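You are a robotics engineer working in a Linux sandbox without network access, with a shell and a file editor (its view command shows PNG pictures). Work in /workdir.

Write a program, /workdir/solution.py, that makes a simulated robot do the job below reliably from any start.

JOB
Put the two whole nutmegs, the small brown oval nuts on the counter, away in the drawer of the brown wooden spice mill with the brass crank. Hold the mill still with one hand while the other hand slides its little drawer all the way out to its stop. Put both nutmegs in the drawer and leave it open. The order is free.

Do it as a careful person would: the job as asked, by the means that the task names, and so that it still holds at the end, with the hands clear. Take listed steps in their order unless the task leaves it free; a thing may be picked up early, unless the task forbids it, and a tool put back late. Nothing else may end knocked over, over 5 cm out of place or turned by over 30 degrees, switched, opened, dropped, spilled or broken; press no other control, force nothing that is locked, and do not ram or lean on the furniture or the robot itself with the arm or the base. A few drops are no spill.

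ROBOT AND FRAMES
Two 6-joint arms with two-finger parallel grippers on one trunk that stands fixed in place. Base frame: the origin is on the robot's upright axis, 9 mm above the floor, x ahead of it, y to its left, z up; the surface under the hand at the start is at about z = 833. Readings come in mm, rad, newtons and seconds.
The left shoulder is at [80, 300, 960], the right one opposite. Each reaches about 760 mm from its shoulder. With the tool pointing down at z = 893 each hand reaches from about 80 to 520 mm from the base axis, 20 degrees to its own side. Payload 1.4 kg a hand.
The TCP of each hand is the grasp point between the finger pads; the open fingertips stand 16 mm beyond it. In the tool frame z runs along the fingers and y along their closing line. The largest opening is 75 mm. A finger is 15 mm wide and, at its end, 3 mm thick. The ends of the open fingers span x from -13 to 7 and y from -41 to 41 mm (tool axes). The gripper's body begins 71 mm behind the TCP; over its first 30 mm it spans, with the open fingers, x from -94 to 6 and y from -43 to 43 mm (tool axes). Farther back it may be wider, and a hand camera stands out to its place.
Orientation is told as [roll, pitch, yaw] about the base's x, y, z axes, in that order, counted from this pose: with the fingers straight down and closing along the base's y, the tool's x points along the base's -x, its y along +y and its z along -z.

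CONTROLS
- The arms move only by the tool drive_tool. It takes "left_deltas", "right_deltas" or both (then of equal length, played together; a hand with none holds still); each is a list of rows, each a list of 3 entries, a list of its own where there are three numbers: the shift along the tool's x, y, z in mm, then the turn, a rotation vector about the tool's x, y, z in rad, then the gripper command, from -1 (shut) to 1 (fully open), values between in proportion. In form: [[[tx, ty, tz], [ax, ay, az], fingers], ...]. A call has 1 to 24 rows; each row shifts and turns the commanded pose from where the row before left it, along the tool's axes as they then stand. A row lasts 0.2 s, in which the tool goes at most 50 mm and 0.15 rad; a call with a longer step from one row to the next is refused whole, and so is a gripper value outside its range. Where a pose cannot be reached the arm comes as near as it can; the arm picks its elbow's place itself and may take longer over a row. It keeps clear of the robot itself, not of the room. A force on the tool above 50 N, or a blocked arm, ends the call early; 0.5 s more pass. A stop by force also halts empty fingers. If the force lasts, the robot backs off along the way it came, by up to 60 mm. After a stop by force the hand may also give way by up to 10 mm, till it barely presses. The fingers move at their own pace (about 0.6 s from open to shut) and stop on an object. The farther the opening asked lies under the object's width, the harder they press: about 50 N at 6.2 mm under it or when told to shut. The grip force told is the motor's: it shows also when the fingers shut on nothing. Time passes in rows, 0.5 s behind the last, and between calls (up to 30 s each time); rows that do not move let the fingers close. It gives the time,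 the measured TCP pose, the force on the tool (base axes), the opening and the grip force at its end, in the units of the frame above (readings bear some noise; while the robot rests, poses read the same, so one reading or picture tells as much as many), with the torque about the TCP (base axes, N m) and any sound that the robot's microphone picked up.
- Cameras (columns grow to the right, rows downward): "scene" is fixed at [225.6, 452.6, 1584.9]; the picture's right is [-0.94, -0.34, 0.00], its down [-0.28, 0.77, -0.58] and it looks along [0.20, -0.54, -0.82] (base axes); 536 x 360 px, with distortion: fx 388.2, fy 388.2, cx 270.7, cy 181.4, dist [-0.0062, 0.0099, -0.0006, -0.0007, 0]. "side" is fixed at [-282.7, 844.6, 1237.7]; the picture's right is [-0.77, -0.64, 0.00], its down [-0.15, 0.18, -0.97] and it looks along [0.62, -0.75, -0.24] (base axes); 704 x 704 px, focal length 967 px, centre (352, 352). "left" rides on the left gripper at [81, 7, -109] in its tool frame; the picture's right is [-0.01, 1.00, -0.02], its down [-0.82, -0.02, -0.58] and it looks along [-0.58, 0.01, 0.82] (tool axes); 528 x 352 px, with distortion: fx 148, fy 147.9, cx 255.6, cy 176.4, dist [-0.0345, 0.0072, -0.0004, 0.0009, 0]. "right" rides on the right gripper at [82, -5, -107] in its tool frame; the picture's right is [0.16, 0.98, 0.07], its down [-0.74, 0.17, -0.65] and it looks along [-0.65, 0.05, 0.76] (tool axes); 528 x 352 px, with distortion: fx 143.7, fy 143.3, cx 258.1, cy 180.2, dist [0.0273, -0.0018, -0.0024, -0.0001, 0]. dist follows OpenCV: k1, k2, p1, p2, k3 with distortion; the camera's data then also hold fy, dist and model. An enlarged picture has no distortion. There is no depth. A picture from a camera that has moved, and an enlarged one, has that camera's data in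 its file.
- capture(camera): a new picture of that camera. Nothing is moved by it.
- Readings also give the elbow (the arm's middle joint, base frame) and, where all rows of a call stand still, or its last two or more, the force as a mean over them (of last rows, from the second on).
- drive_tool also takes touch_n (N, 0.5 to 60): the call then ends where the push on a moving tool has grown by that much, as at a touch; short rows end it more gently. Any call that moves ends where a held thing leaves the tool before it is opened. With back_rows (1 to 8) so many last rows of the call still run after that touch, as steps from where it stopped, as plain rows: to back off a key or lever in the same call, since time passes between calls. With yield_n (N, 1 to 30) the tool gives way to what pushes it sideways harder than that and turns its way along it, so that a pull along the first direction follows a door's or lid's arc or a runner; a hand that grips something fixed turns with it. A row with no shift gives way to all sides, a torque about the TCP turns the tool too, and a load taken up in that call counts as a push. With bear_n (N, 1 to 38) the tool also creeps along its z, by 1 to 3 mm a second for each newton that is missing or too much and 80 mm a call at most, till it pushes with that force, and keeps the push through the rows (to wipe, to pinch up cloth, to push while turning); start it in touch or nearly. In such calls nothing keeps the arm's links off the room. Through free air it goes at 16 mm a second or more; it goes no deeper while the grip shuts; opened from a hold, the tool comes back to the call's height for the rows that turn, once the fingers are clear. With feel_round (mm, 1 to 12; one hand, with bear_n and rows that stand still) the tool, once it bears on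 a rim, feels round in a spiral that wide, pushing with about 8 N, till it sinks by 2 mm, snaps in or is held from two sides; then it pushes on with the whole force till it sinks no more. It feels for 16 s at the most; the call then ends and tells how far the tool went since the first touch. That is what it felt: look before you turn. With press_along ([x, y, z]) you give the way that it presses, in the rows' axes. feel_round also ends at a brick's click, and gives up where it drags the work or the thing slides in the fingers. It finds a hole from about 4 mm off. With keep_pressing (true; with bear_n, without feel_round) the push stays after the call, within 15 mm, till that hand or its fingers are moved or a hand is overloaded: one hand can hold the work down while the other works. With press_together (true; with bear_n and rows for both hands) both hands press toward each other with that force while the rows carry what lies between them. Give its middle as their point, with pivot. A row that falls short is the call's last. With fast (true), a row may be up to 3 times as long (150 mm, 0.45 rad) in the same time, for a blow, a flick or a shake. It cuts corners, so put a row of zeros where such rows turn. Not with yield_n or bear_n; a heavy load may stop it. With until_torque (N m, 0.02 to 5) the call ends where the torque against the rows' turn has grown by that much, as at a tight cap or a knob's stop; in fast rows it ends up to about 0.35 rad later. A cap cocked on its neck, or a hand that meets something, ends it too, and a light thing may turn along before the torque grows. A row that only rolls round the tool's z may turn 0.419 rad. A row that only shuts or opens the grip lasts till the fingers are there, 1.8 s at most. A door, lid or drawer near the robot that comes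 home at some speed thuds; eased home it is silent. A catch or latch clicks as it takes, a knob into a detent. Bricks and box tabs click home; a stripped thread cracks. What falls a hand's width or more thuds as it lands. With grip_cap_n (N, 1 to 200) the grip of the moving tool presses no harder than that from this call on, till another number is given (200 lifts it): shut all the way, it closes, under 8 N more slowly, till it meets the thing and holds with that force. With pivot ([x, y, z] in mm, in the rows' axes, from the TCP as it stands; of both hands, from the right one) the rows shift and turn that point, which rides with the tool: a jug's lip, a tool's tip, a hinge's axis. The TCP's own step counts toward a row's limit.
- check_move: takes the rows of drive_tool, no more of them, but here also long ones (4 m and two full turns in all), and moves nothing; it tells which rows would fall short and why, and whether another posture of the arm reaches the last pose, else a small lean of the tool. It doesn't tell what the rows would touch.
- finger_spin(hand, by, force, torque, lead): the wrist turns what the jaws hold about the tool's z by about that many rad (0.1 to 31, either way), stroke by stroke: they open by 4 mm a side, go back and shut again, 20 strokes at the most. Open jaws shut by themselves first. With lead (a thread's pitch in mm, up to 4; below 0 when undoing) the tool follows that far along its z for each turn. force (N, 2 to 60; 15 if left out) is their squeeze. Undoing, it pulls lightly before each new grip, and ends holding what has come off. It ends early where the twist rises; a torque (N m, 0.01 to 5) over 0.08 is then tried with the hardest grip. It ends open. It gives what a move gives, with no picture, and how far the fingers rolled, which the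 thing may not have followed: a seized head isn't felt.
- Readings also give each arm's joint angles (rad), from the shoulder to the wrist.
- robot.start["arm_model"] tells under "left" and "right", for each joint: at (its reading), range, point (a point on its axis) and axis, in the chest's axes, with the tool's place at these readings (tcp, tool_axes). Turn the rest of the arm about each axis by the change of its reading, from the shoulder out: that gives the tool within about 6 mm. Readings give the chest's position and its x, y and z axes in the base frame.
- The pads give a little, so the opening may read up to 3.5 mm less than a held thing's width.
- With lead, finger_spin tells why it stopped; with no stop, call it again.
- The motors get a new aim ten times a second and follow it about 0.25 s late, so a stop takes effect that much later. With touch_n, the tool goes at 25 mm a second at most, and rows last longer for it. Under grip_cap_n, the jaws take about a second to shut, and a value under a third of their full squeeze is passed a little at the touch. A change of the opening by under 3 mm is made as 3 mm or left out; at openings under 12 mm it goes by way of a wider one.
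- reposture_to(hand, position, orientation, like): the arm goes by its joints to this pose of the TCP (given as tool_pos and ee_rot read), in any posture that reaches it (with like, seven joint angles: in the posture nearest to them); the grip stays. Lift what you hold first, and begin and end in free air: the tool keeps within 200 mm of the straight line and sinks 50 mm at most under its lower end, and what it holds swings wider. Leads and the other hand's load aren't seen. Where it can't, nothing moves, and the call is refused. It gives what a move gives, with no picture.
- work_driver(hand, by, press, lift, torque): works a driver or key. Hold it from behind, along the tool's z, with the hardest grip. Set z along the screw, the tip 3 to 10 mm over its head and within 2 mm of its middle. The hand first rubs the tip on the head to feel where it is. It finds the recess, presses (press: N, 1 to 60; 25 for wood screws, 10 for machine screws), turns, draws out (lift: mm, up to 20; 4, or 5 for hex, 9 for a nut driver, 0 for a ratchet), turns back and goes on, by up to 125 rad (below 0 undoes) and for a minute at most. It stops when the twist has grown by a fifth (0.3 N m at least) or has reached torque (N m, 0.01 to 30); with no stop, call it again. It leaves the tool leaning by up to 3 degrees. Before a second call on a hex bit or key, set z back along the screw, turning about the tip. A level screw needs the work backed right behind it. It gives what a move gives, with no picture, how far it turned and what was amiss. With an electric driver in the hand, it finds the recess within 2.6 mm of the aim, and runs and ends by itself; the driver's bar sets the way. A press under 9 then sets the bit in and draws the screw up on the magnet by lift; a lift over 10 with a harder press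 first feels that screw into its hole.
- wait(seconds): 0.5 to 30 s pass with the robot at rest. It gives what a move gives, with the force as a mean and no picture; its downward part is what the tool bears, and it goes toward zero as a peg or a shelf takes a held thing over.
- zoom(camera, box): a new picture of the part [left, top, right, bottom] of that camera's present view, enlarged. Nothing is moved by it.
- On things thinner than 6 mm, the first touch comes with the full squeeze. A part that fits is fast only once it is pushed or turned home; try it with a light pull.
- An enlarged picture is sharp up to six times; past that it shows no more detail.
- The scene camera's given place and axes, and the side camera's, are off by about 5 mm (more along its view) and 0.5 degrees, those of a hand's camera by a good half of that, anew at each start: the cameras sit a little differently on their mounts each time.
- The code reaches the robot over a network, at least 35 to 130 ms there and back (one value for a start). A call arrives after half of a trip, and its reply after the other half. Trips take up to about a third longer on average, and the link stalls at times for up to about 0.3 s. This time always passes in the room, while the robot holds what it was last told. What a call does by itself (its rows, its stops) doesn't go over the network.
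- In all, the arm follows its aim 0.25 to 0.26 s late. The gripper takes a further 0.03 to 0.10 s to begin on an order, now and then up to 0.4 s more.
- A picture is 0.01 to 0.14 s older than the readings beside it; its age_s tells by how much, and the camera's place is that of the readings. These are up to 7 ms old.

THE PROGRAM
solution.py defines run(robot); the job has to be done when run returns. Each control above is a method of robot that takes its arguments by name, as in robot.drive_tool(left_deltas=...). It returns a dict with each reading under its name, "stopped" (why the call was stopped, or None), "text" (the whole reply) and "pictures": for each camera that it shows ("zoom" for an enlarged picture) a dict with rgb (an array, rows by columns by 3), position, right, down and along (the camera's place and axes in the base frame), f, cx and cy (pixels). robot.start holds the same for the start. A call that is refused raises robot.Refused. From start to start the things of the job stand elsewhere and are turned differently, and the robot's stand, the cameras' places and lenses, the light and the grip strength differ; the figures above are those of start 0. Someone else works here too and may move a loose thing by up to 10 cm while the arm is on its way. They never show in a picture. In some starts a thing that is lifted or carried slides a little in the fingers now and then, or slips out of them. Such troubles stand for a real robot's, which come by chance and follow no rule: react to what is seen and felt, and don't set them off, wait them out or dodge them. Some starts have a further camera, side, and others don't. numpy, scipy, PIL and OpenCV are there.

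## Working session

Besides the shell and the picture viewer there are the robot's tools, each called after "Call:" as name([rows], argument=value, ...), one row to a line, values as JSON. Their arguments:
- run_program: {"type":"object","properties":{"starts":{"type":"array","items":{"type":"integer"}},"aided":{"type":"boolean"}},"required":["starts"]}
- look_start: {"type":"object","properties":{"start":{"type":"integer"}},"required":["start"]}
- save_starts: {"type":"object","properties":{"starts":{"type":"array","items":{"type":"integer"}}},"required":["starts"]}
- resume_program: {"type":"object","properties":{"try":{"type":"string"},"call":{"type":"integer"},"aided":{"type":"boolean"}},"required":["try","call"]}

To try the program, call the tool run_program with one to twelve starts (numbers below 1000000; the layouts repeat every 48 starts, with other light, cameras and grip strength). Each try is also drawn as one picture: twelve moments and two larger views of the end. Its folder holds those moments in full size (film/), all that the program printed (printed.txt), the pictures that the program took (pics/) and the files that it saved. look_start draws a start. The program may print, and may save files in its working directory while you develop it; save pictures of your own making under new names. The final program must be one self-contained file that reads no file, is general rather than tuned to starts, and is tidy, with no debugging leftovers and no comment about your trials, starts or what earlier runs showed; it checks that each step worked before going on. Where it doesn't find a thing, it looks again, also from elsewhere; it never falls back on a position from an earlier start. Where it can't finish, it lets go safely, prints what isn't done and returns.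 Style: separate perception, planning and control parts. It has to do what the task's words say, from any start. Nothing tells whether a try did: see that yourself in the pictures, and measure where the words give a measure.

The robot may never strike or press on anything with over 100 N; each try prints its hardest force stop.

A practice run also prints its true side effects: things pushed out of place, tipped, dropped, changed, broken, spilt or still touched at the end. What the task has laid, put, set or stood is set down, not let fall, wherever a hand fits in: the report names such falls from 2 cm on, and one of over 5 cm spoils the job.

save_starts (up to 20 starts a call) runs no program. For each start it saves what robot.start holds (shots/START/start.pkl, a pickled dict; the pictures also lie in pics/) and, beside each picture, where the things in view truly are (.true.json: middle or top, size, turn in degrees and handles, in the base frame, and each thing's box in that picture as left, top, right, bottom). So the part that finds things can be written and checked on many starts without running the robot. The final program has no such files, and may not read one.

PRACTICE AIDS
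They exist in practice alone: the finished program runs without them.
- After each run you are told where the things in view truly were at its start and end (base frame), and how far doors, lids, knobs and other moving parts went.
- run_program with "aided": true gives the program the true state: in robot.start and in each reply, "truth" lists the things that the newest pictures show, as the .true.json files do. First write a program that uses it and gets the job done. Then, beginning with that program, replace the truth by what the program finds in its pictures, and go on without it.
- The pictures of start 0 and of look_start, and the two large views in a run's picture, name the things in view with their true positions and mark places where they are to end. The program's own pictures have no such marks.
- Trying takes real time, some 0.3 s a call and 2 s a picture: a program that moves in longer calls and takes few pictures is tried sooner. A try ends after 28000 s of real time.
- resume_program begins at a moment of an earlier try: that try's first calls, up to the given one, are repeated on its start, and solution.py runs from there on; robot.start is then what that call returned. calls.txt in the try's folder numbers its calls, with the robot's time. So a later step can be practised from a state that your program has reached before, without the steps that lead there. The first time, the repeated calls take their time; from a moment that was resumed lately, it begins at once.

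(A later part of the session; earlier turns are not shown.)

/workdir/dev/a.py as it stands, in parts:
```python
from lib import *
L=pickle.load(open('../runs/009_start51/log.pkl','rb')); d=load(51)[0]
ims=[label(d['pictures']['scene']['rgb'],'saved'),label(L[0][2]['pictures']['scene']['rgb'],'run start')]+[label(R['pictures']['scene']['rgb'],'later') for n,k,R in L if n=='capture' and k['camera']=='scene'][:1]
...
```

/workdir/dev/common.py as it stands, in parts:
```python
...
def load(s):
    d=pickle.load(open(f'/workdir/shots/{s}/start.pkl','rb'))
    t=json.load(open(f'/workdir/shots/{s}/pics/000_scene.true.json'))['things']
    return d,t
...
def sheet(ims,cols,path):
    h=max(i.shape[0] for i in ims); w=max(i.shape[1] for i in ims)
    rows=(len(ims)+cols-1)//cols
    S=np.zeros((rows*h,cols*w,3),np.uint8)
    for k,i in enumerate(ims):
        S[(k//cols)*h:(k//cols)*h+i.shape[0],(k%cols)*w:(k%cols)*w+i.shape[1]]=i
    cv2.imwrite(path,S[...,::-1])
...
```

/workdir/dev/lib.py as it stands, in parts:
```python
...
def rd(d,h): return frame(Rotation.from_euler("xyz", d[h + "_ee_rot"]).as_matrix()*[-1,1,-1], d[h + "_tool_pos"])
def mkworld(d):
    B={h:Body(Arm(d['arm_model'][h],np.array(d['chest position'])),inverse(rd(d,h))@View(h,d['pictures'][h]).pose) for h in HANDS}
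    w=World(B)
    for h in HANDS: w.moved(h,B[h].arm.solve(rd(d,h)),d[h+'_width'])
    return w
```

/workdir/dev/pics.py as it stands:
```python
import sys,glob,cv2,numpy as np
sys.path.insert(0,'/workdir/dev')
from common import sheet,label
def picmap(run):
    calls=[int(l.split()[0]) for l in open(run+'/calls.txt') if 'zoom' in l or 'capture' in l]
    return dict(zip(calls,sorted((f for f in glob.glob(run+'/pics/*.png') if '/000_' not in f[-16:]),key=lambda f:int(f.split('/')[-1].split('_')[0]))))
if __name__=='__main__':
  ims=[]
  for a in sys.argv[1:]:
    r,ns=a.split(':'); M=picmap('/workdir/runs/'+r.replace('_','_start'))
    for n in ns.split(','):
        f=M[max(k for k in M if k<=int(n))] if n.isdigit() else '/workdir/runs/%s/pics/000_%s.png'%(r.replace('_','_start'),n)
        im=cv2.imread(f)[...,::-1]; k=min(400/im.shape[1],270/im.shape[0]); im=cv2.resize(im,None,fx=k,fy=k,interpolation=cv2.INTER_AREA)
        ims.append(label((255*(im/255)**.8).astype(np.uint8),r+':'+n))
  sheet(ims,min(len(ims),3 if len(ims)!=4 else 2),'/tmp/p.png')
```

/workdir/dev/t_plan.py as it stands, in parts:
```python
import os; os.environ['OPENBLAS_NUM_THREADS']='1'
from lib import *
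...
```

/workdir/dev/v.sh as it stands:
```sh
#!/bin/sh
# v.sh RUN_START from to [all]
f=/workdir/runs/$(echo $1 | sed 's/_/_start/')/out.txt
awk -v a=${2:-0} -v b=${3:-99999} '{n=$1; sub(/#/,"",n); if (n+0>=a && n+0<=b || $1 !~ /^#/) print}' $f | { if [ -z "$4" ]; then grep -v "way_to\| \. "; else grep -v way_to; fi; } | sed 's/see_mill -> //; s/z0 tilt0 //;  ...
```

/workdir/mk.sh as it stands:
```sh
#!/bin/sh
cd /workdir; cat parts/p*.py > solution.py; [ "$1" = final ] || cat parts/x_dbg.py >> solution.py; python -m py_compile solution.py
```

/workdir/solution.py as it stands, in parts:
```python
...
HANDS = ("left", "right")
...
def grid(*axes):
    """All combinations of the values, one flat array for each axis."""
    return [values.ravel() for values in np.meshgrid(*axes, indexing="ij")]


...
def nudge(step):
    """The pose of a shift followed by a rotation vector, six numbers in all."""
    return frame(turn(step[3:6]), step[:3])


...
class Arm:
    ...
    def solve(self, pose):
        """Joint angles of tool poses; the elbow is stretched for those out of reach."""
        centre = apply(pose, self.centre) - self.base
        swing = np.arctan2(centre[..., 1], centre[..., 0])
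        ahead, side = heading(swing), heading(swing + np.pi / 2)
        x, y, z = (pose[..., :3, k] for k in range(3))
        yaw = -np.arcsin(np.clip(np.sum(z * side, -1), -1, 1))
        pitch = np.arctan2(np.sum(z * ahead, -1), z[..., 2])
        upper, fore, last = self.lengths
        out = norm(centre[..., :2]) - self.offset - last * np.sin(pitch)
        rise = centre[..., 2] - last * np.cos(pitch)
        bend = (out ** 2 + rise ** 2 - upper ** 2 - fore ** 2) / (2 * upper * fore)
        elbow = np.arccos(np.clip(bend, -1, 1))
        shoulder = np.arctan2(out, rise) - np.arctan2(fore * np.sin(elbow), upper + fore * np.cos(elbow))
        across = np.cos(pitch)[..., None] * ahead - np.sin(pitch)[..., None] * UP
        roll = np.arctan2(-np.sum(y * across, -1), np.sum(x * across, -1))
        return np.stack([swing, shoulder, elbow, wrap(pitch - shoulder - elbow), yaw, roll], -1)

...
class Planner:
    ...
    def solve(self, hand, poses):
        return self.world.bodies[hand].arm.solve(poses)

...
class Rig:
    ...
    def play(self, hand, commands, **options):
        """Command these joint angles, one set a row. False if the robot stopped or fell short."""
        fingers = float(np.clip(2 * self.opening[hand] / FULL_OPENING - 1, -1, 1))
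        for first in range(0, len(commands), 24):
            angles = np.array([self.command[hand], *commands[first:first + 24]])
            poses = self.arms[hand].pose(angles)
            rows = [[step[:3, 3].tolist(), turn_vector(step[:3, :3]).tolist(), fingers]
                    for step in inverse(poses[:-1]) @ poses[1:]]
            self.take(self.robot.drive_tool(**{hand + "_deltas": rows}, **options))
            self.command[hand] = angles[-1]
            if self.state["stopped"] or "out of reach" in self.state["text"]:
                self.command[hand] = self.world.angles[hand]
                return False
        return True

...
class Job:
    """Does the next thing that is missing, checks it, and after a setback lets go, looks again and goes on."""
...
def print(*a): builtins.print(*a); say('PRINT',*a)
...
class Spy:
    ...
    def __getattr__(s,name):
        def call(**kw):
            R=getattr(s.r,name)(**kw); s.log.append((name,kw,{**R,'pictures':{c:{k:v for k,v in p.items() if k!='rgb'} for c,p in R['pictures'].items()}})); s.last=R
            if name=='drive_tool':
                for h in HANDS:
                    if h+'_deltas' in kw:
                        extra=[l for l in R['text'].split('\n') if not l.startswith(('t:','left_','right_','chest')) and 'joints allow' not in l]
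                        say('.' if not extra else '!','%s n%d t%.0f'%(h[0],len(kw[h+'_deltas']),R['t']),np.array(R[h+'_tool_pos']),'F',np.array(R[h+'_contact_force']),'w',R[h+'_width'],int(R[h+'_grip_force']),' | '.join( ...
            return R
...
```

Call:
run_program(starts=[3,14,16,24,8,26], aided=true)

```text
start 3: the program ran to its end; ended at 331 s after 242 calls; force stops 0; side effects: none; picture: runs/011_start3/film.png
truly, at the start (base frame, mm): spice mill middle [384.0, 638.0, 1055.0], turned 83.0 degrees; spice mill drawer middle [406.0, 636.0, 1003.0], slid to 0.0 (shut 0.0, open 75.0); nutmeg middle [273.0, 847.0, 984.0], turned 59.0 degrees; nutmeg middle [144.0, 639.0, 984.0], turned 102.0 degrees; spice mill crank middle [391.0, 691.0, 1163.0], turned to 0.0 degrees (shut 0.0, open 360.0); open-bay cabinet drawer middle [539.0, 568.0, 806.0], slid to 0.0 (shut 0.0, open 554.0)
truly, at the end (base frame, mm): spice mill middle [388.0, 642.0, 1055.0], turned 77.0 degrees; spice mill drawer middle [482.0, 621.0, 1003.0], slid to 74.6 (shut 0.0, open 75.0); nutmeg middle [462.0, 599.0, 1002.0], turned 112.0 degrees; spice mill drawer top [467.0, 624.0, 992.0], turned 77.0 degrees; nutmeg middle [478.0, 631.0, 1002.0], turned -139.0 degrees; spice mill crank middle [400.0, 694.0, 1163.0], turned to -0.1 degrees (shut 0.0, open 360.0)
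truly, parts that move: spice mill drawer slides from 0 (shut) to 75 (open) mm: 0 at the start, 0 to 74.6 on the way, 74.6 at the end; spice mill crank turns from 0 (shut) to 360 (open) degrees: 0 at the start, -0.2 to 0 on the way, -0.1 at the end; open-bay cabinet drawer slides from 0 (shut) to 554 (open) mm: 0 at the start, 0 to 0 on the way, 0 at the end; blender speed dial turns from 0 (shut) to 120 (open) degrees: 0 at the start, 0 to 0 on the way, 0 at the end; rice cooker cook button slides from 0 (shut) to 2 (open) mm: -0 at the start, -0 to -0 on the way, -0 at the end; blender jug beater turns from 0 (shut) to 360 (open) degrees: 0 at the start, 0 to 0 on the way, 0 at the end; wide drawer cabinet top drawer slides from 0 (shut) to 554 (open) mm: 0 at the start, 0 to 0 on the way, 0 at the end

start 14: the program ran to its end; ended at 311 s after 218 calls; force stops 0; side effects: nutmeg is still touched; picture: runs/011_start14/film.png
truly, at the start (base frame, mm): spice mill middle [300.0, 711.0, 1061.0], turned 14.0 degrees; spice mill drawer middle [305.0, 690.0, 1009.0], slid to 0.0 (shut 0.0, open 74.0); nutmeg middle [48.0, 649.0, 990.0], turned -110.0 degrees; nutmeg middle [175.0, 738.0, 990.0], turned -66.0 degrees
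truly, at the end (base frame, mm): spice mill middle [298.0, 712.0, 1061.0], turned 5.0 degrees; spice mill drawer middle [307.0, 616.0, 1009.0], slid to 74.3 (shut 0.0, open 74.0); nutmeg middle [294.0, 623.0, 1008.0], turned -150.0 degrees; spice mill drawer top [306.0, 632.0, 998.0], turned 5.0 degrees; nutmeg middle [310.0, 575.0, 1076.0], turned -64.0 degrees; spice mill crank middle [351.0, 717.0, 1168.0], turned to 0.0 degrees (shut 0.0, open 360.0); open-bay cabinet drawer middle [463.0, 845.0, 813.0], slid to 0.0 (shut 0.0, open 552.0); bottle of tonic water middle [-104.0, 615.0, 1104.0], turned -55.0 degrees; box of corn starch middle [-37.0, 848.0, 1061.0], turned -117.0 degrees
truly, parts that move: spice mill drawer slides from 0 (shut) to 74 (open) mm: 0 at the start, 0 to 74.3 on the way, 74.3 at the end; spice mill crank turns from 0 (shut) to 360 (open) degrees: 0 at the start, -0.1 to 0 on the way, 0 at the end; open-bay cabinet drawer slides from 0 (shut) to 552 (open) mm: 0 at the start, 0 to 0 on the way, 0 at the end; rice cooker cook button slides from 0 (shut) to 2 (open) mm: -0 at the start, -0 to -0 on the way, -0 at the end; blender speed dial turns from 0 (shut) to 120 (open) degrees: 0 at the start, 0 to 0 on the way, 0 at the end; wide drawer cabinet top drawer slides from 0 (shut) to 552 (open) mm: 0 at the start, 0 to 0 on the way, 0 at the end
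Setback: the left hand stays 7 mm short of its aim.
Setback: the left hand stays 16 mm short of its aim.
Not done: 1 of the nutmegs not in the drawer.

start 16: the program ran to its end; ended at 220 s after 145 calls; force stops 0; side effects: none; picture: runs/011_start16/film.png
truly, at the start (base frame, mm): spice mill middle [626.0, -137.0, 1031.0], turned -138.0 degrees; spice mill drawer middle [612.0, -121.0, 981.0], slid to 0.0 (shut 0.0, open 72.0); nutmeg middle [696.0, 136.0, 962.0], turned -23.0 degrees; spice mill drawer top [622.0, -133.0, 970.0], turned -138.0 degrees; nutmeg middle [530.0, 64.0, 962.0], turned -76.0 degrees; can of garden peas middle [576.0, 201.0, 1009.0], turned -58.0 degrees; spice mill crank middle [588.0, -172.0, 1136.0], turned to 0.0 degrees (shut 0.0, open 360.0)
truly, at the end (base frame, mm): spice mill middle [626.0, -135.0, 1031.0], turned -135.0 degrees; spice mill drawer middle [560.0, -69.0, 981.0], slid to 72.4 (shut 0.0, open 72.0); nutmeg middle [696.0, 136.0, 962.0], turned -23.0 degrees; spice mill drawer top [570.0, -79.0, 970.0], turned -135.0 degrees; nutmeg middle [568.0, -76.0, 981.0], turned -78.0 degrees; can of garden peas middle [576.0, 201.0, 1009.0], turned -58.0 degrees; spice mill crank middle [590.0, -171.0, 1136.0], turned to 0.5 degrees (shut 0.0, open 360.0)
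truly, parts that move: spice mill drawer slides from 0 (shut) to 72 (open) mm: 0 at the start, 0 to 72.4 on the way, 72.4 at the end; spice mill crank turns from 0 (shut) to 360 (open) degrees: 0 at the start, 0 to 0.5 on the way, 0.5 at the end; open-bay cabinet drawer slides from 0 (shut) to 538 (open) mm: 0 at the start, 0 to 0 on the way, 0 at the end; rice cooker cook button slides from 0 (shut) to 2 (open) mm: -0 at the start, -0 to -0 on the way, -0 at the end; blender speed dial turns from 0 (shut) to 120 (open) degrees: 0 at the start, 0 to 0 on the way, 0 at the end; wide drawer cabinet top drawer slides from 0 (shut) to 538 (open) mm: 0 at the start, 0 to 0 on the way, 0 at the end
Setback: no hand can take a nutmeg to the drawer.
Setback: no hand can take a nutmeg to the drawer.
Not done: 1 of the nutmegs not in the drawer.

start 24: the program ran to its end; ended at 98 s after 61 calls; force stops 0; side effects: none; picture: runs/011_start24/film.png
truly, at the start (base frame, mm): spice mill middle [630.0, -275.0, 1037.0], turned -90.0 degrees; spice mill drawer middle [609.0, -275.0, 985.0], slid to 0.0 (shut 0.0, open 74.0); nutmeg middle [655.0, 264.0, 967.0], turned -31.0 degrees; nutmeg middle [503.0, -16.0, 967.0], turned 168.0 degrees; spice mill crank middle [630.0, -328.0, 1143.0], turned to 0.0 degrees (shut 0.0, open 360.0); wide drawer cabinet top drawer middle [738.0, 355.0, 791.0], slid to 0.0 (shut 0.0, open 546.0)
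truly, at the end (base frame, mm): spice mill middle [636.0, -279.0, 1037.0], turned -84.0 degrees; spice mill drawer middle [614.0, -282.0, 985.0], slid to 0.1 (shut 0.0, open 74.0); nutmeg middle [655.0, 264.0, 967.0], turned -31.0 degrees; nutmeg middle [503.0, -16.0, 967.0], turned 168.0 degrees
truly, parts that move: spice mill drawer slides from 0 (shut) to 74 (open) mm: 0 at the start, 0 to 0.1 on the way, 0.1 at the end; spice mill crank turns from 0 (shut) to 360 (open) degrees: 0 at the start, 0 to 1.3 on the way, 1.3 at the end; wide drawer cabinet top drawer slides from 0 (shut) to 546 (open) mm: 0 at the start, 0 to 0 on the way, 0 at the end; open-bay cabinet drawer slides from 0 (shut) to 546 (open) mm: 0 at the start, 0 to 0 on the way, 0 at the end; blender speed dial turns from 0 (shut) to 120 (open) degrees: 0 at the start, 0 to 0 on the way, 0 at the end; rice cooker cook button slides from 0 (shut) to 2 (open) mm: -0 at the start, -0 to -0 on the way, -0 at the end
Setback: the drawer's knob cannot be reached.
Stopped: the right arm was stopped on its way.
Not done: the drawer is not fully open.
Not done: 2 of the nutmegs not in the drawer.

start 8: the program ran to its end; ended at 325 s after 235 calls; force stops 0; side effects: none; picture: runs/011_start8/film.png
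truly, at the start (base frame, mm): spice mill middle [510.0, -202.0, 952.0], turned 74.0 degrees; spice mill drawer middle [529.0, -207.0, 905.0], slid to 0.0 (shut 0.0, open 67.0); nutmeg middle [639.0, 10.0, 887.0], turned 153.0 degrees; spice mill drawer top [516.0, -203.0, 895.0], turned 74.0 degrees; nutmeg middle [436.0, 85.0, 887.0], turned -1.0 degrees; spice mill crank middle [523.0, -156.0, 1048.0], turned to 0.0 degrees (shut 0.0, open 360.0); bag of nuts middle [531.0, 539.0, 975.0], turned -41.0 degrees; wide drawer cabinet top drawer middle [597.0, 317.0, 727.0], slid to 0.0 (shut 0.0, open 498.0); mug middle [595.0, 161.0, 923.0], turned 138.0 degrees; open-bay cabinet drawer middle [611.0, -303.0, 727.0], slid to 0.0 (shut 0.0, open 498.0); strawberry middle [602.0, -512.0, 896.0], turned -159.0 degrees; strawberry middle [587.0, -559.0, 896.0], turned 71.0 degrees; berry dish middle [634.0, -537.0, 890.0], turned 1.0 degrees; strawberry middle [651.0, -512.0, 897.0], turned -23.0 degrees; strawberry middle [630.0, -562.0, 897.0], turned 119.0 degrees; olive oil bottle middle [203.0, 705.0, 1007.0], turned -89.0 degrees
truly, at the end (base frame, mm): spice mill middle [511.0, -197.0, 952.0], turned 75.0 degrees; spice mill drawer middle [595.0, -220.0, 905.0], slid to 67.1 (shut 0.0, open 67.0); nutmeg middle [587.0, -225.0, 905.0], turned 38.0 degrees; spice mill drawer top [581.0, -217.0, 895.0], turned 75.0 degrees; nutmeg middle [585.0, -201.0, 905.0], turned -56.0 degrees; spice mill crank middle [524.0, -151.0, 1048.0], turned to -0.0 degrees (shut 0.0, open 360.0); olive oil bottle middle [203.0, 705.0, 1007.0], turned -89.0 degrees; bag of nuts middle [531.0, 539.0, 975.0], turned -41.0 degrees; salt bottle middle [342.0, 729.0, 974.0], turned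 -109.0 degrees; mug middle [595.0, 161.0, 923.0], turned 138.0 degrees; strawberry middle [602.0, -512.0, 896.0], turned -159.0 degrees
truly, parts that move: spice mill drawer slides from 0 (shut) to 67 (open) mm: 0 at the start, 0 to 67.1 on the way, 67.1 at the end; spice mill crank turns from 0 (shut) to 360 (open) degrees: 0 at the start, 0 to 0 on the way, -0 at the end; wide drawer cabinet top drawer slides from 0 (shut) to 498 (open) mm: 0 at the start, 0 to 0 on the way, 0 at the end; open-bay cabinet drawer slides from 0 (shut) to 498 (open) mm: 0 at the start, 0 to 0 on the way, 0 at the end; blender speed dial turns from 0 (shut) to 120 (open) degrees: 0 at the start, 0 to 0 on the way, 0 at the end; rice cooker cook button slides from 0 (shut) to 1 (open) mm: -0 at the start, -0 to -0 on the way, -0 at the end; blender jug beater turns from 0 (shut) to 360 (open) degrees: -0 at the start, -0 to -0 on the way, -0 at the end

start 26: the program ran to its end; ended at 201 s after 134 calls; force stops 0; side effects: none; picture: runs/011_start26/film.png
truly, at the start (base frame, mm): spice mill middle [477.0, -184.0, 949.0], turned 120.0 degrees; spice mill drawer middle [494.0, -174.0, 902.0], slid to 0.0 (shut 0.0, open 67.0); nutmeg middle [599.0, 66.0, 885.0], turned -1.0 degrees; spice mill drawer top [482.0, -181.0, 893.0], turned 120.0 degrees; nutmeg middle [437.0, 65.0, 885.0], turned -171.0 degrees; can of almonds middle [487.0, -404.0, 923.0], turned -151.0 degrees; spice mill crank middle [454.0, -143.0, 1045.0], turned to 0.0 degrees (shut 0.0, open 360.0); bag of nuts middle [540.0, 531.0, 972.0], turned -40.0 degrees; wide drawer cabinet top drawer middle [609.0, 311.0, 725.0], slid to 0.0 (shut 0.0, open 496.0); open-bay cabinet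 drawer middle [632.0, -306.0, 725.0], slid to 0.0 (shut 0.0, open 496.0); strawberry middle [625.0, -514.0, 893.0], turned -158.0 degrees; strawberry middle [612.0, -561.0, 893.0], turned 72.0 degrees; box of cake mix middle [699.0, -382.0, 968.0], turned -91.0 degrees; olive oil bottle middle [211.0, 691.0, 1004.0], turned -88.0 degrees; berry dish middle [658.0, -538.0, 887.0], turned 2.0 degrees; salt bottle middle [349.0, 718.0, 971.0], turned -108.0 degrees
truly, at the end (base frame, mm): spice mill middle [479.0, -183.0, 949.0], turned 117.0 degrees; spice mill drawer middle [556.0, -144.0, 902.0], slid to 66.8 (shut 0.0, open 67.0); nutmeg middle [557.0, -153.0, 901.0], turned 3.0 degrees; spice mill drawer top [544.0, -150.0, 893.0], turned 117.0 degrees; nutmeg middle [556.0, -173.0, 903.0], turned -177.0 degrees; can of almonds middle [487.0, -404.0, 923.0], turned -151.0 degrees; spice mill crank middle [458.0, -141.0, 1045.0], turned to 0.0 degrees (shut 0.0, open 360.0); olive oil bottle middle [211.0, 691.0, 1004.0], turned -88.0 degrees; bag of nuts middle [540.0, 531.0, 972.0], turned -40.0 degrees; salt bottle middle [349.0, 718.0, 971.0], turned -108.0 degrees
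truly, parts that move: spice mill drawer slides from 0 (shut) to 67 (open) mm: 0 at the start, 0 to 66.8 on the way, 66.8 at the end; spice mill crank turns from 0 (shut) to 360 (open) degrees: 0 at the start, 0 to 0 on the way, 0 at the end; wide drawer cabinet top drawer slides from 0 (shut) to 496 (open) mm: 0 at the start, 0 to 0 on the way, 0 at the end; open-bay cabinet drawer slides from 0 (shut) to 496 (open) mm: 0 at the start, 0 to 0 on the way, 0 at the end; rice cooker cook button slides from 0 (shut) to 1 (open) mm: -0 at the start, -0 to -0 on the way, -0 at the end; blender speed dial turns from 0 (shut) to 120 (open) degrees: 0 at the start, 0 to 0 on the way, 0 at the end
```

```bash
cd /workdir; cd dev; cat > replay.py <<'E'
import os; os.environ['OPENBLAS_NUM_THREADS']='1'
from common import *
from pics import picmap
import types,sys
class Stop(BaseException): pass
class Replay:
    replayed=True
    class Refused(Exception): pass
    def __init__(s,run,upto=None):
        s.log=pickle.load(open(run+'/log.pkl','rb')); s.start=s.log[0][2]; s.k=0; s.pics=picmap(run); s.upto=upto or len(s.log)-1
    def __getattr__(s,name):
        def call(**kw):
            if s.k>=s.upto: raise Stop('end')
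            s.k+=1; n,k,R=s.log[s.k]
            if n!=name or k.get('camera')!=kw.get('camera'): raise Stop('diverged at %d'%s.k)
            if s.k in s.pics: R={**R,'pictures':{c:{**p,'rgb':cv2.imread(s.pics[s.k])[...,::-1].copy()} for c,p in R['pictures'].items()}}
            return R
        return call
def path(r): return '/workdir/runs/'+r.replace('_','_start')
def replay(r,upto=None,own=True,patch=None):
    "re-run a try offline (own: with the program it was made with) up to a call; gives the module and the job"
    os.chdir('/tmp'); S=types.ModuleType('sol'); sys.modules['sol']=S
    exec(compile(open((path(r) if own else '/workdir')+'/solution.py').read(),'solution.py','exec'),S.__dict__)
    jobs=[]; init=S.Job.__init__
    def i2(s,robot): jobs.append(s); init(s,robot)
    S.Job.__init__=i2
    if patch: patch(S)
    try: S.run(Replay(path(r),upto))
    except Stop as e:
        if str(e)!='end': print(e)
    return S,jobs[0]
def state(r,upto):
    "the job of a try at a call, with the present code's classes"
    f='/tmp/st_%s_%d.pkl'%(r,upto)
    if not os.path.exists(f):
        keep=sys.modules.get('sol'); S,job=replay(r,upto); job.rig.robot=None; pickle.dump(job,open(f,'wb')); del sys.modules['sol']
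        if keep: sys.modules['sol']=keep
    import lib
    return pickle.load(open(f,'rb'))
E
cat > t_fric.py <<'E'
from lib import *
def rows(run):
    L=pickle.load(open(run+'/log.pkl','rb')); d=L[0][2]; w=mkworld(d); out={h:[] for h in HANDS}
    C={h:rd(d,h) for h in HANDS}
    for k,(n,kw,R) in enumerate(L):
        for h in HANDS:
            if n=='drive_tool' and h+'_deltas' in kw:
                P=[]
                for r in kw[h+'_deltas']: C[h]=C[h]@nudge(np.array(r[0]+r[1])); P.append(C[h])
                a=w.bodies[h].arm
                out[h].append((k,a.solve(np.array(P)),a.solve(rd(R,h)),R[h+'_width'],np.array(R[h+'_contact_force']),np.array(R[h+'_moment'])))
                if R['stopped'] or 'out of reach' in R['text']: C[h]=rd(R,h); out[h].pop()
    return w,out
if __name__=='__main__':
    import matplotlib; matplotlib.use('Agg'); import matplotlib.pyplot as plt
    fig,ax=plt.subplots(3,6,figsize=(15,7))
    for i,(run,h) in enumerate([('011_start26','left'),('011_start16','left'),('011_start8','left')]):
        w,o=rows('/workdir/runs/'+run); o=o[h]
        lead=np.array([c[-1]-m for _,c,m,*_ in o])[1:]; dq=np.diff([m for _,c,m,*_ in o],axis=0); wd=np.array([x[3] for x in o])[1:]; free=(wd<1)|(wd>22)
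        for j in range(6): ax[i,j].scatter(np.arcsinh(dq[free,j]*1000),lead[free,j]*1000,s=6); ax[i,j].grid()
    plt.tight_layout(); plt.savefig('/tmp/p.png',dpi=70)
E
python t_fric.py
```

```text
Traceback (most recent call last):
  File "/workdir/dev/t_fric.py", line 15, in <module>
    import matplotlib; matplotlib.use('Agg'); import matplotlib.pyplot as plt
    ^^^^^^^^^^^^^^^^^
ModuleNotFoundError: No module named 'matplotlib'
```

View /tmp/p.png

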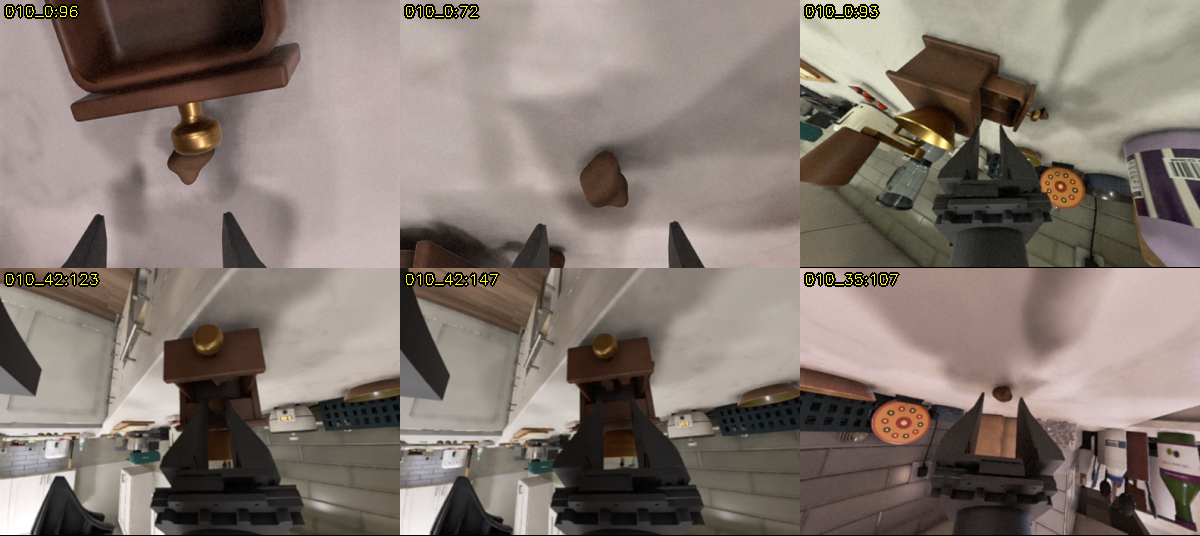

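```bash
cd /workdir/dev && python - <<'E'
s=open('t_fric.py').read(); open('t_fric.py','w').write(s[:s.index("if __name__")])
from t_fric import *
ims=[]
for i,(run,h) in enumerate([('011_start26','left'),('011_start16','left'),('011_start8','left')]):
    w,o=rows('/workdir/runs/'+run); o=o[h]
    lead=np.array([c[-1]-m for _,c,m,*_ in o])[1:]; dq=np.diff([m for _,c,m,*_ in o],axis=0); wd=np.array([x[3] for x in o])[1:]; free=(wd<1)|(wd>22)
    for j in range(6):
        im=np.full((180,180,3),255,np.uint8); im[10::20]=220; im[90]=0; im[:,90]=0; im[:,0]=128
        for x,y in zip(np.arcsinh(dq[free,j]*1000),lead[free,j]*1000): cv2.circle(im,(int(90+x*10),int(90-y*4)),2,(200,0,0),-1)
        ims.append(im)
sheet(ims,6,'/tmp/p.png')
E
```

```text
Traceback (most recent call last):
  File "<stdin>", line 5, in <module>
  File "/workdir/dev/t_fric.py", line 3, in rows
    L=pickle.load(open(run+'/log.pkl','rb')); d=L[0][2]; w=mkworld(d); out={h:[] for h in HANDS}
                  ~~~~^^^^^^^^^^^^^^^^^^^^^
FileNotFoundError: [Errno 2] No such file or directory: '/workdir/runs/011_start26/log.pkl'
```

View /tmp/p.png

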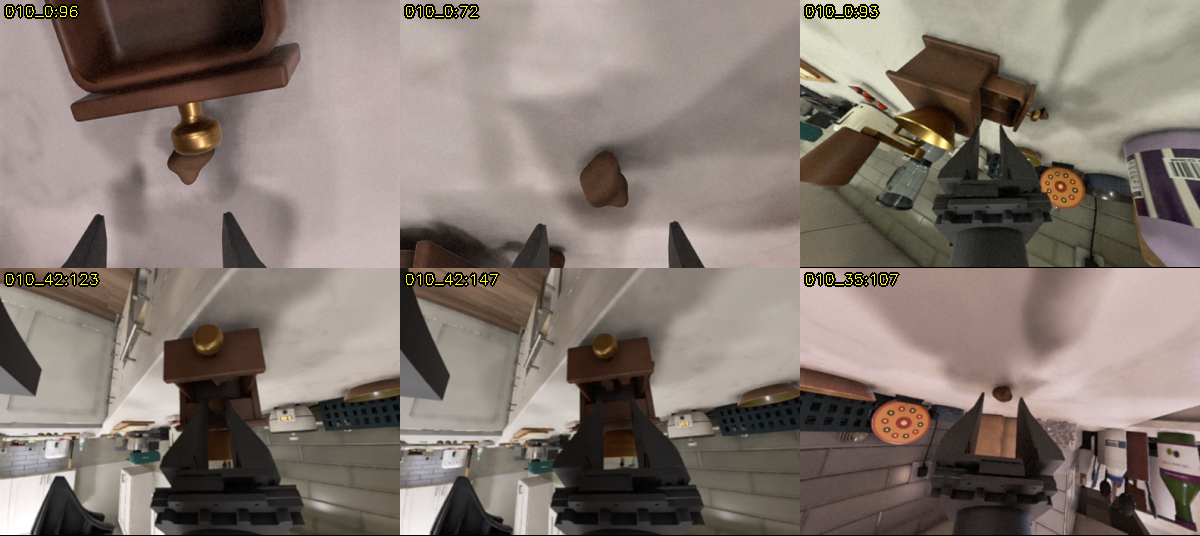

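```bash
cd /workdir; ls -la runs/011_start26 | head; tail -3 runs/011_start26/out.txt; tail -12 parts/x_dbg.py
```

```text
total 1548
drwxr-xr-x  4 agent agent    4096 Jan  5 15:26 .
drwxr-xr-x 28 agent agent    4096 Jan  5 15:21 ..
-rw-r--r--  1 agent agent    2719 Jan  1  1970 calls.txt
drwxr-xr-x  2 agent agent    4096 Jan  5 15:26 film
-rw-r--r--  1 agent agent 1440562 Jan  1  1970 film.png
-rw-r--r--  1 agent agent   11941 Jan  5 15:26 out.txt
drwxr-xr-x  2 agent agent    4096 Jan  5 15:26 pics
-rw-r--r--  1 agent agent       0 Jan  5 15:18 printed.txt
-rw-r--r--  1 agent agent  108370 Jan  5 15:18 solution.py
#133 way_to -> left 2 
#134 . l n20 t201 [ 231.9  334.1 1032. ] F [3.3 0.2 1.7] w 26.6 0 
#134 END t 200.9 cpu 30
spy_on(World,'see_drawer',None,lambda s,r,v:'%s %.1f'%(r,s['works'][0]))
spy_on(Planner,'opening',None,_haul); spy_on(Planner,'parking',None,_haul)
spy_on(Planner,'errand',None,lambda s,r:r); spy_on(Planner,'way_to',None,lambda s,r,h,*a:'%s %d'%(h,len(r)))
spy_on(Rig,'move',None,lambda s,r,h,t,*a,**k:'%.1f mm %.1f deg'%(r,np.degrees(gap(s.world.tool(h),t)[1])))
_run=run
def run(robot):
    global SPY
    SPY=Spy(robot)
    try: _run(SPY); say('END t',[R['t'] for _,_,R in SPY.log if 't' in R][-1],'cpu %.0f'%time.process_time())
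    except Exception: say('CRASH',traceback.format_exc()); builtins.print('CRASH')
    finally:
        if not hasattr(robot,'replayed'): pickle.dump(SPY.log,open('log.pkl','wb'))
```

```bash
cd /workdir; sed -i "s/if not hasattr(robot,'replayed'):/if type(robot).__name__!='Replay':/" parts/x_dbg.py; ./mk.sh; dev/v.sh 011_24 26 61 | grep -v "move ->" | tail -24; echo; dev/v.sh 011_14 26 125 | grep -v "^ #[0-9]* [a-z_]* $" | sed 's/ERR //; s/move -> //; s/ deg//; s/ ok//' | tr -d '\n' | cut -c1-4200
```

```text
 #27 approach right merit -0.4 z[0.7 0.6 -0.4] y[-0.7 0.5 -0.5]
 #29 right ok 185/0.91 ERR [13.3 1.4 -2.9] 
 #31 right ok 164/0.91 ERR [13.6 1.4 -2.9] 
 #35 right ok 188/0.92 ERR [14 1.6 -3] 
 #41 right ok 186/0.93 ERR [11.5 3.9 -3.5] yaw-1 drawer 0/74 crank 1/360 
 #41 carry_mill 
 #41 pull_drawer ['left']
#41 PRINT Setback: the drawer's knob cannot be reached.
#41 stand_back 
 #41 release_mill 
 #45 right ok 162/0.88 ERR [12.6 3.5 -3.3] drawer 0/74 crank 1/360 
#47 scene ok 251/0.91 ERR [13.5 3 -3.2] drawer 0/74 crank 1/360 
#48 side ok 265/0.95 ERR [13.4 2.3 -3] drawer 0/74 crank 1/360 
#49 right ok 27/0.93 ERR [13.6 2.1 -3] drawer 0/74 crank 1/360 
#49 survey (2,)
 #50 scene ok 251/0.91 ERR [13.5 2.1 -2.9] drawer 0/74 crank 1/360 
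 #52 side ok 268/0.96 ERR [13.4 1.9 -2.8] drawer 0/74 crank 1/360 
 #55 right ok 27/0.93 ERR [13.4 1.9 -2.8] drawer 0/74 crank 1/360 
 #56 chart -> [[5.0, 8.0, -3.0], [13.0, 7.0, -3.0]] 
 #58 left ok 260/0.96 ERR [12.7 2.3 -1.8] drawer 0/74 crank 1/360 
#61 PRINT Stopped: the right arm was stopped on its way.
#61 PRINT Not done: the drawer is not fully open.
#61 PRINT Not done: 2 of the nutmegs not in the drawer.
#61 END t 97.7 cpu 26

 #26 chart -> [[1.0, 4.0, -3.0], [2.0, 5.0, -3.0]] #27 open_drawer  #27 opening -> l m-0.2 n2 d311 t-14 AIR  #27 approach left merit -0.2 z[0.6 0.4 -0.7] y[-0.1 0.9 0.5] #29 left 213/0.95 [3 2.8 -2.6]  #30 2.1 mm 0.6  #31 left 207/0.96 [3.2 2.7 -2.6]  #35 2.1 mm 0.2  #36 left 223/0.93 [3.2 2.4 -2.5]  #38 0.8 mm 0.1  #40 left 211/0.92 [3.5 0.5 -4.6] (foot 979 tilt 1) crank -0/360  #43 3.6 mm 0.5  #44 left 220/0.95 z49 tilt1 [6 2.2 1.2] yaw-1 (foot 1021 tilt 2) crank -0/360  #45 scene 160/0.97 z46 tilt1 [4.5 2 -1.3] yaw-1 (foot 1021 tilt 2) crank -0/360  #46 side 140/0.79 z45 tilt1 [4.3 2.8 -2] (foot 1021 tilt 2) crank -0/360  #48 3.7 mm 0.4  #49 left 215/0.92 z42 tilt0 [5.1 2.7 0.2] (foot 1016 tilt 1) crank -0/360  #50 scene 160/0.98 z40 tilt1 [4 2.1 -1.4] (foot 1016 tilt 1) crank -0/360  #51 side 140/0.79 z40 tilt1 [4.1 2.8 -2.1] (foot 1016 tilt 1) crank -0/360  #53 0.8 mm 0.2  #55 2.5 mm 0.4  #57 2.1 mm 0.6  #59 0.5 mm 0.2  #61 3.2 mm 0.2  #62 left 186/0.80 z43 tilt0 [6.5 1.3 -2.1] yaw1 crank -0/360  #63 scene 79/0.96 z43 tilt0 [5.1 2 -2.4] yaw1 crank -0/360  #64 side 124/0.84 z43 tilt0 [4.8 1.6 -1.9] crank -0/360  #64 pull_drawer ['right'] #64 approach right merit -0.4 z[0.5 0.8 -0.3] y[-0.4 -0 -0.9] #67 right 151/0.86 z44 tilt0 [5.2 3.1 -0.2] yaw1 crank -0/360  #68 3.0 mm 0.6  #69 right 156/0.90 z44 tilt0 [5.2 3 -0.2] yaw1 crank -0/360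  #71 0.6 mm 0.2  #72 right 150/0.89 z44 tilt0 [5.2 3.1 -0] yaw1 crank -0/360  #73 1.1 mm 0.1  #76 right 170/0.89 z43 tilt0 slide 62.0 [7 3 -0.8] yaw-1 (foot 1021 tilt 1) drawer 74/74 crank -0/360  #76 see_drawer -> True 62.0  #78 right 184/0.96 z39 tilt1 slide 64.1 [8.1 2.5 -1.7] yaw-1 (foot 1016 tilt 1) drawer 74/74 crank -0/360  #78 see_drawer -> True 64.1  #80 right 202/0.94 z36 tilt2 slide 65.1 [9.4 3.5 -1.9] yaw-1 (foot 1011 tilt 2) drawer 74/74 crank -0/360  #80 see_drawer -> True 65.1  #84 2.1 mm 0.8  #85 right 169/0.93 z40 tilt1 slide 63.7 [6.4 4.2 -1.5] (foot 1018 tilt 1) drawer 74/74 crank -0/360  #85 see_drawer -> True 63.7  #86 parking -> l m-0.0 n2 d313 t8  #87 3.4 mm 0.4  #88 left 213/0.82 z46 tilt0 slide 64.6 [5.5 1.7 -0.4] (foot 1023 tilt 1) drawer 74/74 crank -0/360  #89 scene 104/0.98 z45 tilt1 slide 64.6 [5 1.4 -1.1] (foot 1023 tilt 1) drawer 74/74 crank -0/360  #90 side 125/0.84 z45 tilt1 slide 64.7 [4.9 1.5 -1] (foot 1023 tilt 1) drawer 74/74 crank -0/360  #92 3.4 mm 0.9  #93 left 221/0.85 z48 tilt1 slide 64.7 [4.6 2.5 -0.9] (foot 1026 tilt 1) drawer 74/74 crank -0/360  #94 scene 103/0.97 z48 tilt1 slide 64.7 [4.9 2.2 -1.1] (foot 1026 tilt 1) drawer 74/74 crank -0/360  #95 side 120/0.82 z48 tilt1 slide 64.7 [5 2.1 -1] (foot 1026 tilt 1) drawer 74/74 crank -0/360  #97 0.9 mm 0.3  #99 2.3 mm 0.3  #101 0.3 mm 0.1  #103 2.5 mm 0.6  #105 1.1 mm 0.3  #106 left 212/0.82 z45 tilt0 slide 64.7 [7.5 0.9 3] yaw-1 (foot 1019 tilt 1) drawer 74/74 crank -0/360  #107 scene 99/0.88 z42 tilt1 slide 64.7 [4.7 1.8 0] (foot 1019 tilt 1) drawer 74/74 crank -0/360  #108 side 146/0.69 153/0.72 z42 tilt1 slide 64.7 [4.7 2.3 -0.1] yaw-1 (foot 1019 tilt 1) drawer 74/74 crank -0/360  #111 2.3 mm 0.4  #113 2.2 mm 0.6  #117 left 219/0.85 slide 64.8 [2.2 2 -1] yaw1 drawer 74/74 crank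 -0/360  #118 scene 114/0.99 slide 64.7 [3.9 1.9 -0.5] drawer 74/74 crank -0/360  #119 side 150/0.71 155/0.73 slide 64.8 [4 1.9 -0.5] drawer 74/74 crank -0/360  #121 2.3 mm 0.2  #122 left 231/0.92 slide 64.8 [5.1 1 -0.7] drawer 74/74 #123 errand -> (array([49.3, 653.1, 987.2]), 'left', None) #123 pick_nutmeg ['left'] #123 approach left merit -0.2 z[0 0.6 -0.8] y[-1 0.1 0.1] #125 nutmeg -> True [0 16.4 -2.7] 
```

View /workdir/runs/011_start14/film.png

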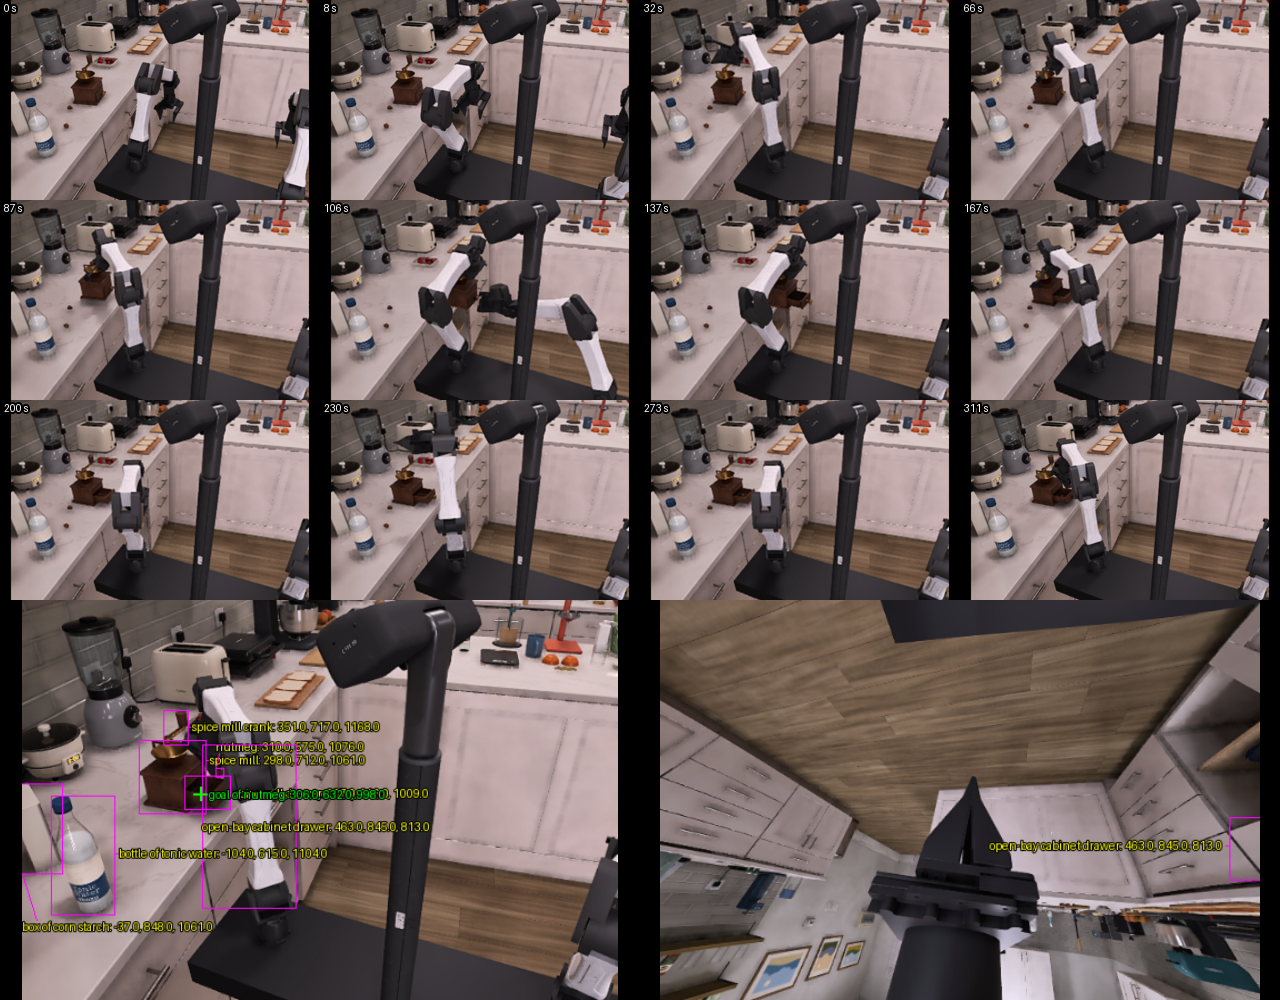

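```bash
cd /workdir; sed -i "s/ | cut -c1-190/ | sed 's# crank -\\\\?0\/360##; s# drawer 0\/[0-9]*##; s#ERR ##; s#move -> ##; s# deg##; s# ok##' | cut -c1-190/" dev/v.sh; dev/v.sh 011_14 123 138 all; dev/v.sh 011_14 205 218 all; dev/v.sh 011_24 58 61 all; grep -h '!' runs/011*/out.txt | cut -c1-330; grep -h "nutmeg ->" runs/011*/out.txt | sed 's/.*-> //' | tr -d '\n'
```

```text
 #123  l n12 t180 [211.8 368 1030.1] F [0.5 2.5 2.3] w 26.0 0 
#123 errand -> (array([49.3, 653.1, 987.2]), 'left', None) 
#123 pick_nutmeg ['left']
 #123 approach left merit -0.2 z[0 0.6 -0.8] y[-1 0.1 0.1]
 #124  l n12 t183 [51 632.4 1056.5] F [0.2 -5.5 -4.5] w 45.0 0 
 #125 nutmeg -> True [0 16.4 -2.7] 
 #126  l n2 t184 [44.6 644.9 1056.1] F [1.6 -3.1 -3] w 45.0 0 
 #127  l n1 t185 [46.1 647.8 1057.8] F [0.8 -1.9 -1.5] w 45.0 0 
 #127 1.7 mm 0.2 
 #128 nutmeg -> True [0.6 15 -2.7] 
 #129  l n5 t187 [48.1 652.5 1032.2] F [-0.7 1.2 1.2] w 45.0 0 
 #130  l n1 t188 [48.2 652.5 1030.8] F [-1 1.7 2.6] w 45.0 0 
 #131  l n1 t189 [48.1 652.4 1028.9] F [-1.3 1.2 1.3] w 45.0 0 
 #131 0.7 mm 0.2 
 #132 nutmeg -> True [0.9 15 -2.6] 
 #133  l n5 t190 [47.8 656.2 1008.8] F [-2.3 0.4 7.5] w 45.0 0 
 #134  l n1 t191 [47.7 656.1 1008.3] F [-1.4 -1.8 9.9] w 45.0 0 
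 #135  l n1 t192 [48 656.2 1007.8] F [-2.7 -7.4 9.2] w 45.0 0 
 #136  l n1 t193 [48 656.4 1007.3] F [-2 -11.7 11.8] w 44.6 0 
 #136 7.4 mm 0.8 
#136 PRINT Setback: the left hand stays 7 mm short of its aim.
#136 stand_back 
 #137  l n3 t194 [43.9 657 1008.6] F [-2.9 -10 13.8] w 54.2 0 
 #138  l n8 t196 [54 654.1 1029.4] F [-0.9 -3.3 -1.1] w 54.6 0 
 #138 30.8 mm 2.8 
 #205 left 169/0.93 slide 64.6 [3.2 -0.1 3.1] drawer 74/74 
 #206  l n6 t299 [323.4 602.7 1066.4] F [2.6 3.7 2.5] w 19.2 17 
 #207  l n1 t300 [322.2 602.4 1067.6] F [4.3 4.1 2] w 19.2 17 
 #208  l n1 t301 [322 601.2 1069.3] F [0.8 1.3 0.2] w 19.2 17 
 #208 0.7 mm 0.2 
 #209 left 119/0.92 slide 64.5 [3.2 -0.1 3.1] drawer 74/74 
 #210  l n6 t303 [324.5 607.1 1051.9] F [1.3 1 4.9] w 19.2 16 
 #211  l n2 t304 [324.8 608.1 1051.4] F [-2.1 -1.1 6.8] w 19.2 16 
 #212  l n2 t305 [325.1 610.5 1050.7] F [-3.2 -1 9.8] w 19.2 16 
 #213  l n2 t306 [323.3 612.5 1021.4] F [-2.7 -0.7 2.5] w 19.2 16 
 #213 16.4 mm 1.0 
#213 PRINT Setback: the left hand stays 16 mm short of its aim.
#213 stand_back 
 #214  l n3 t307 [323.4 612.4 1021.5] F [-1.1 -0.5 2] w 19.2 16 
 #215  l n11 t310 [311.7 584.1 1085.5] F [-2.6 -1.8 -3.7] w 19.2 16 
 #215 22.7 mm 5.5 
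#216 scene 192/0.95 slide 64.5 [3.2 -0.1 3.1] drawer 74/74 
#217 side 179/0.72 slide 64.6 [3.3 -0.2 3.1] drawer 74/74 
#218 left 133/0.92 slide 64.6 [3.3 -0.2 3.1] drawer 74/74 
#218 PRINT Not done: 1 of the nutmegs not in the drawer.
#218 END t 309.8 cpu 40
 #58 left 260/0.96 [12.7 2.3 -1.8] crank 1/360 
 #60  l n17 t93 [220.6 335.4 1031.3] F [1.3 2.9 2.3] w 0.0 33 
 #61  r n20 t98 [173.9 -338 1410.1] F [1.2 2 -2.8] w 0.0 39 
#61 PRINT Stopped: the right arm was stopped on its way.
#61 PRINT Not done: the drawer is not fully open.
#61 PRINT Not done: 2 of the nutmegs not in the drawer.
#61 END t 97.7 cpu 26
True [ 0.  16.4 -2.7] True [ 0.6 15.  -2.7] True [ 0.9 15.  -2.6] True [-4.8  9.7  2.9] True [-5.3 10.4  2.9] True [-5.6 10.5  2.9] True [-0.3  9.4  2.9] True [-0.3  8.1  2.9] True [-4.1 15.3  2.9] True [ 0.7  3.9 -0.3] True [ 1.3  3.4 -0.3] True [ 1.   3.4 -0.3] True [-4.   7.   1.2] True [-3.7  6.4  1.3] True [-3.7  6.   1.1] True [-11.7   7.6   1.2] True [-11.7   7.7   1.2] True [-10.7   7.9   0.9] True [  5.5 -11.4   4.8] True [  5.5 -11.7   4.7] True [  5.9 -12.1   4.9] True [ 7.2 -9.   4.8] True [ 7.6 -8.2  4.8] True [ 7.9 -8.3  4.8] True [ 3.8 -3.9 -2.2] True [ 4.1 -3.9 -2.2] False [ 4.1 -3.9 -2.2] True [ 5.7  0.2 -2.2] True [ 6.5  0.3 -2.3] True [ 6.6  0.4 -2.3] 
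```

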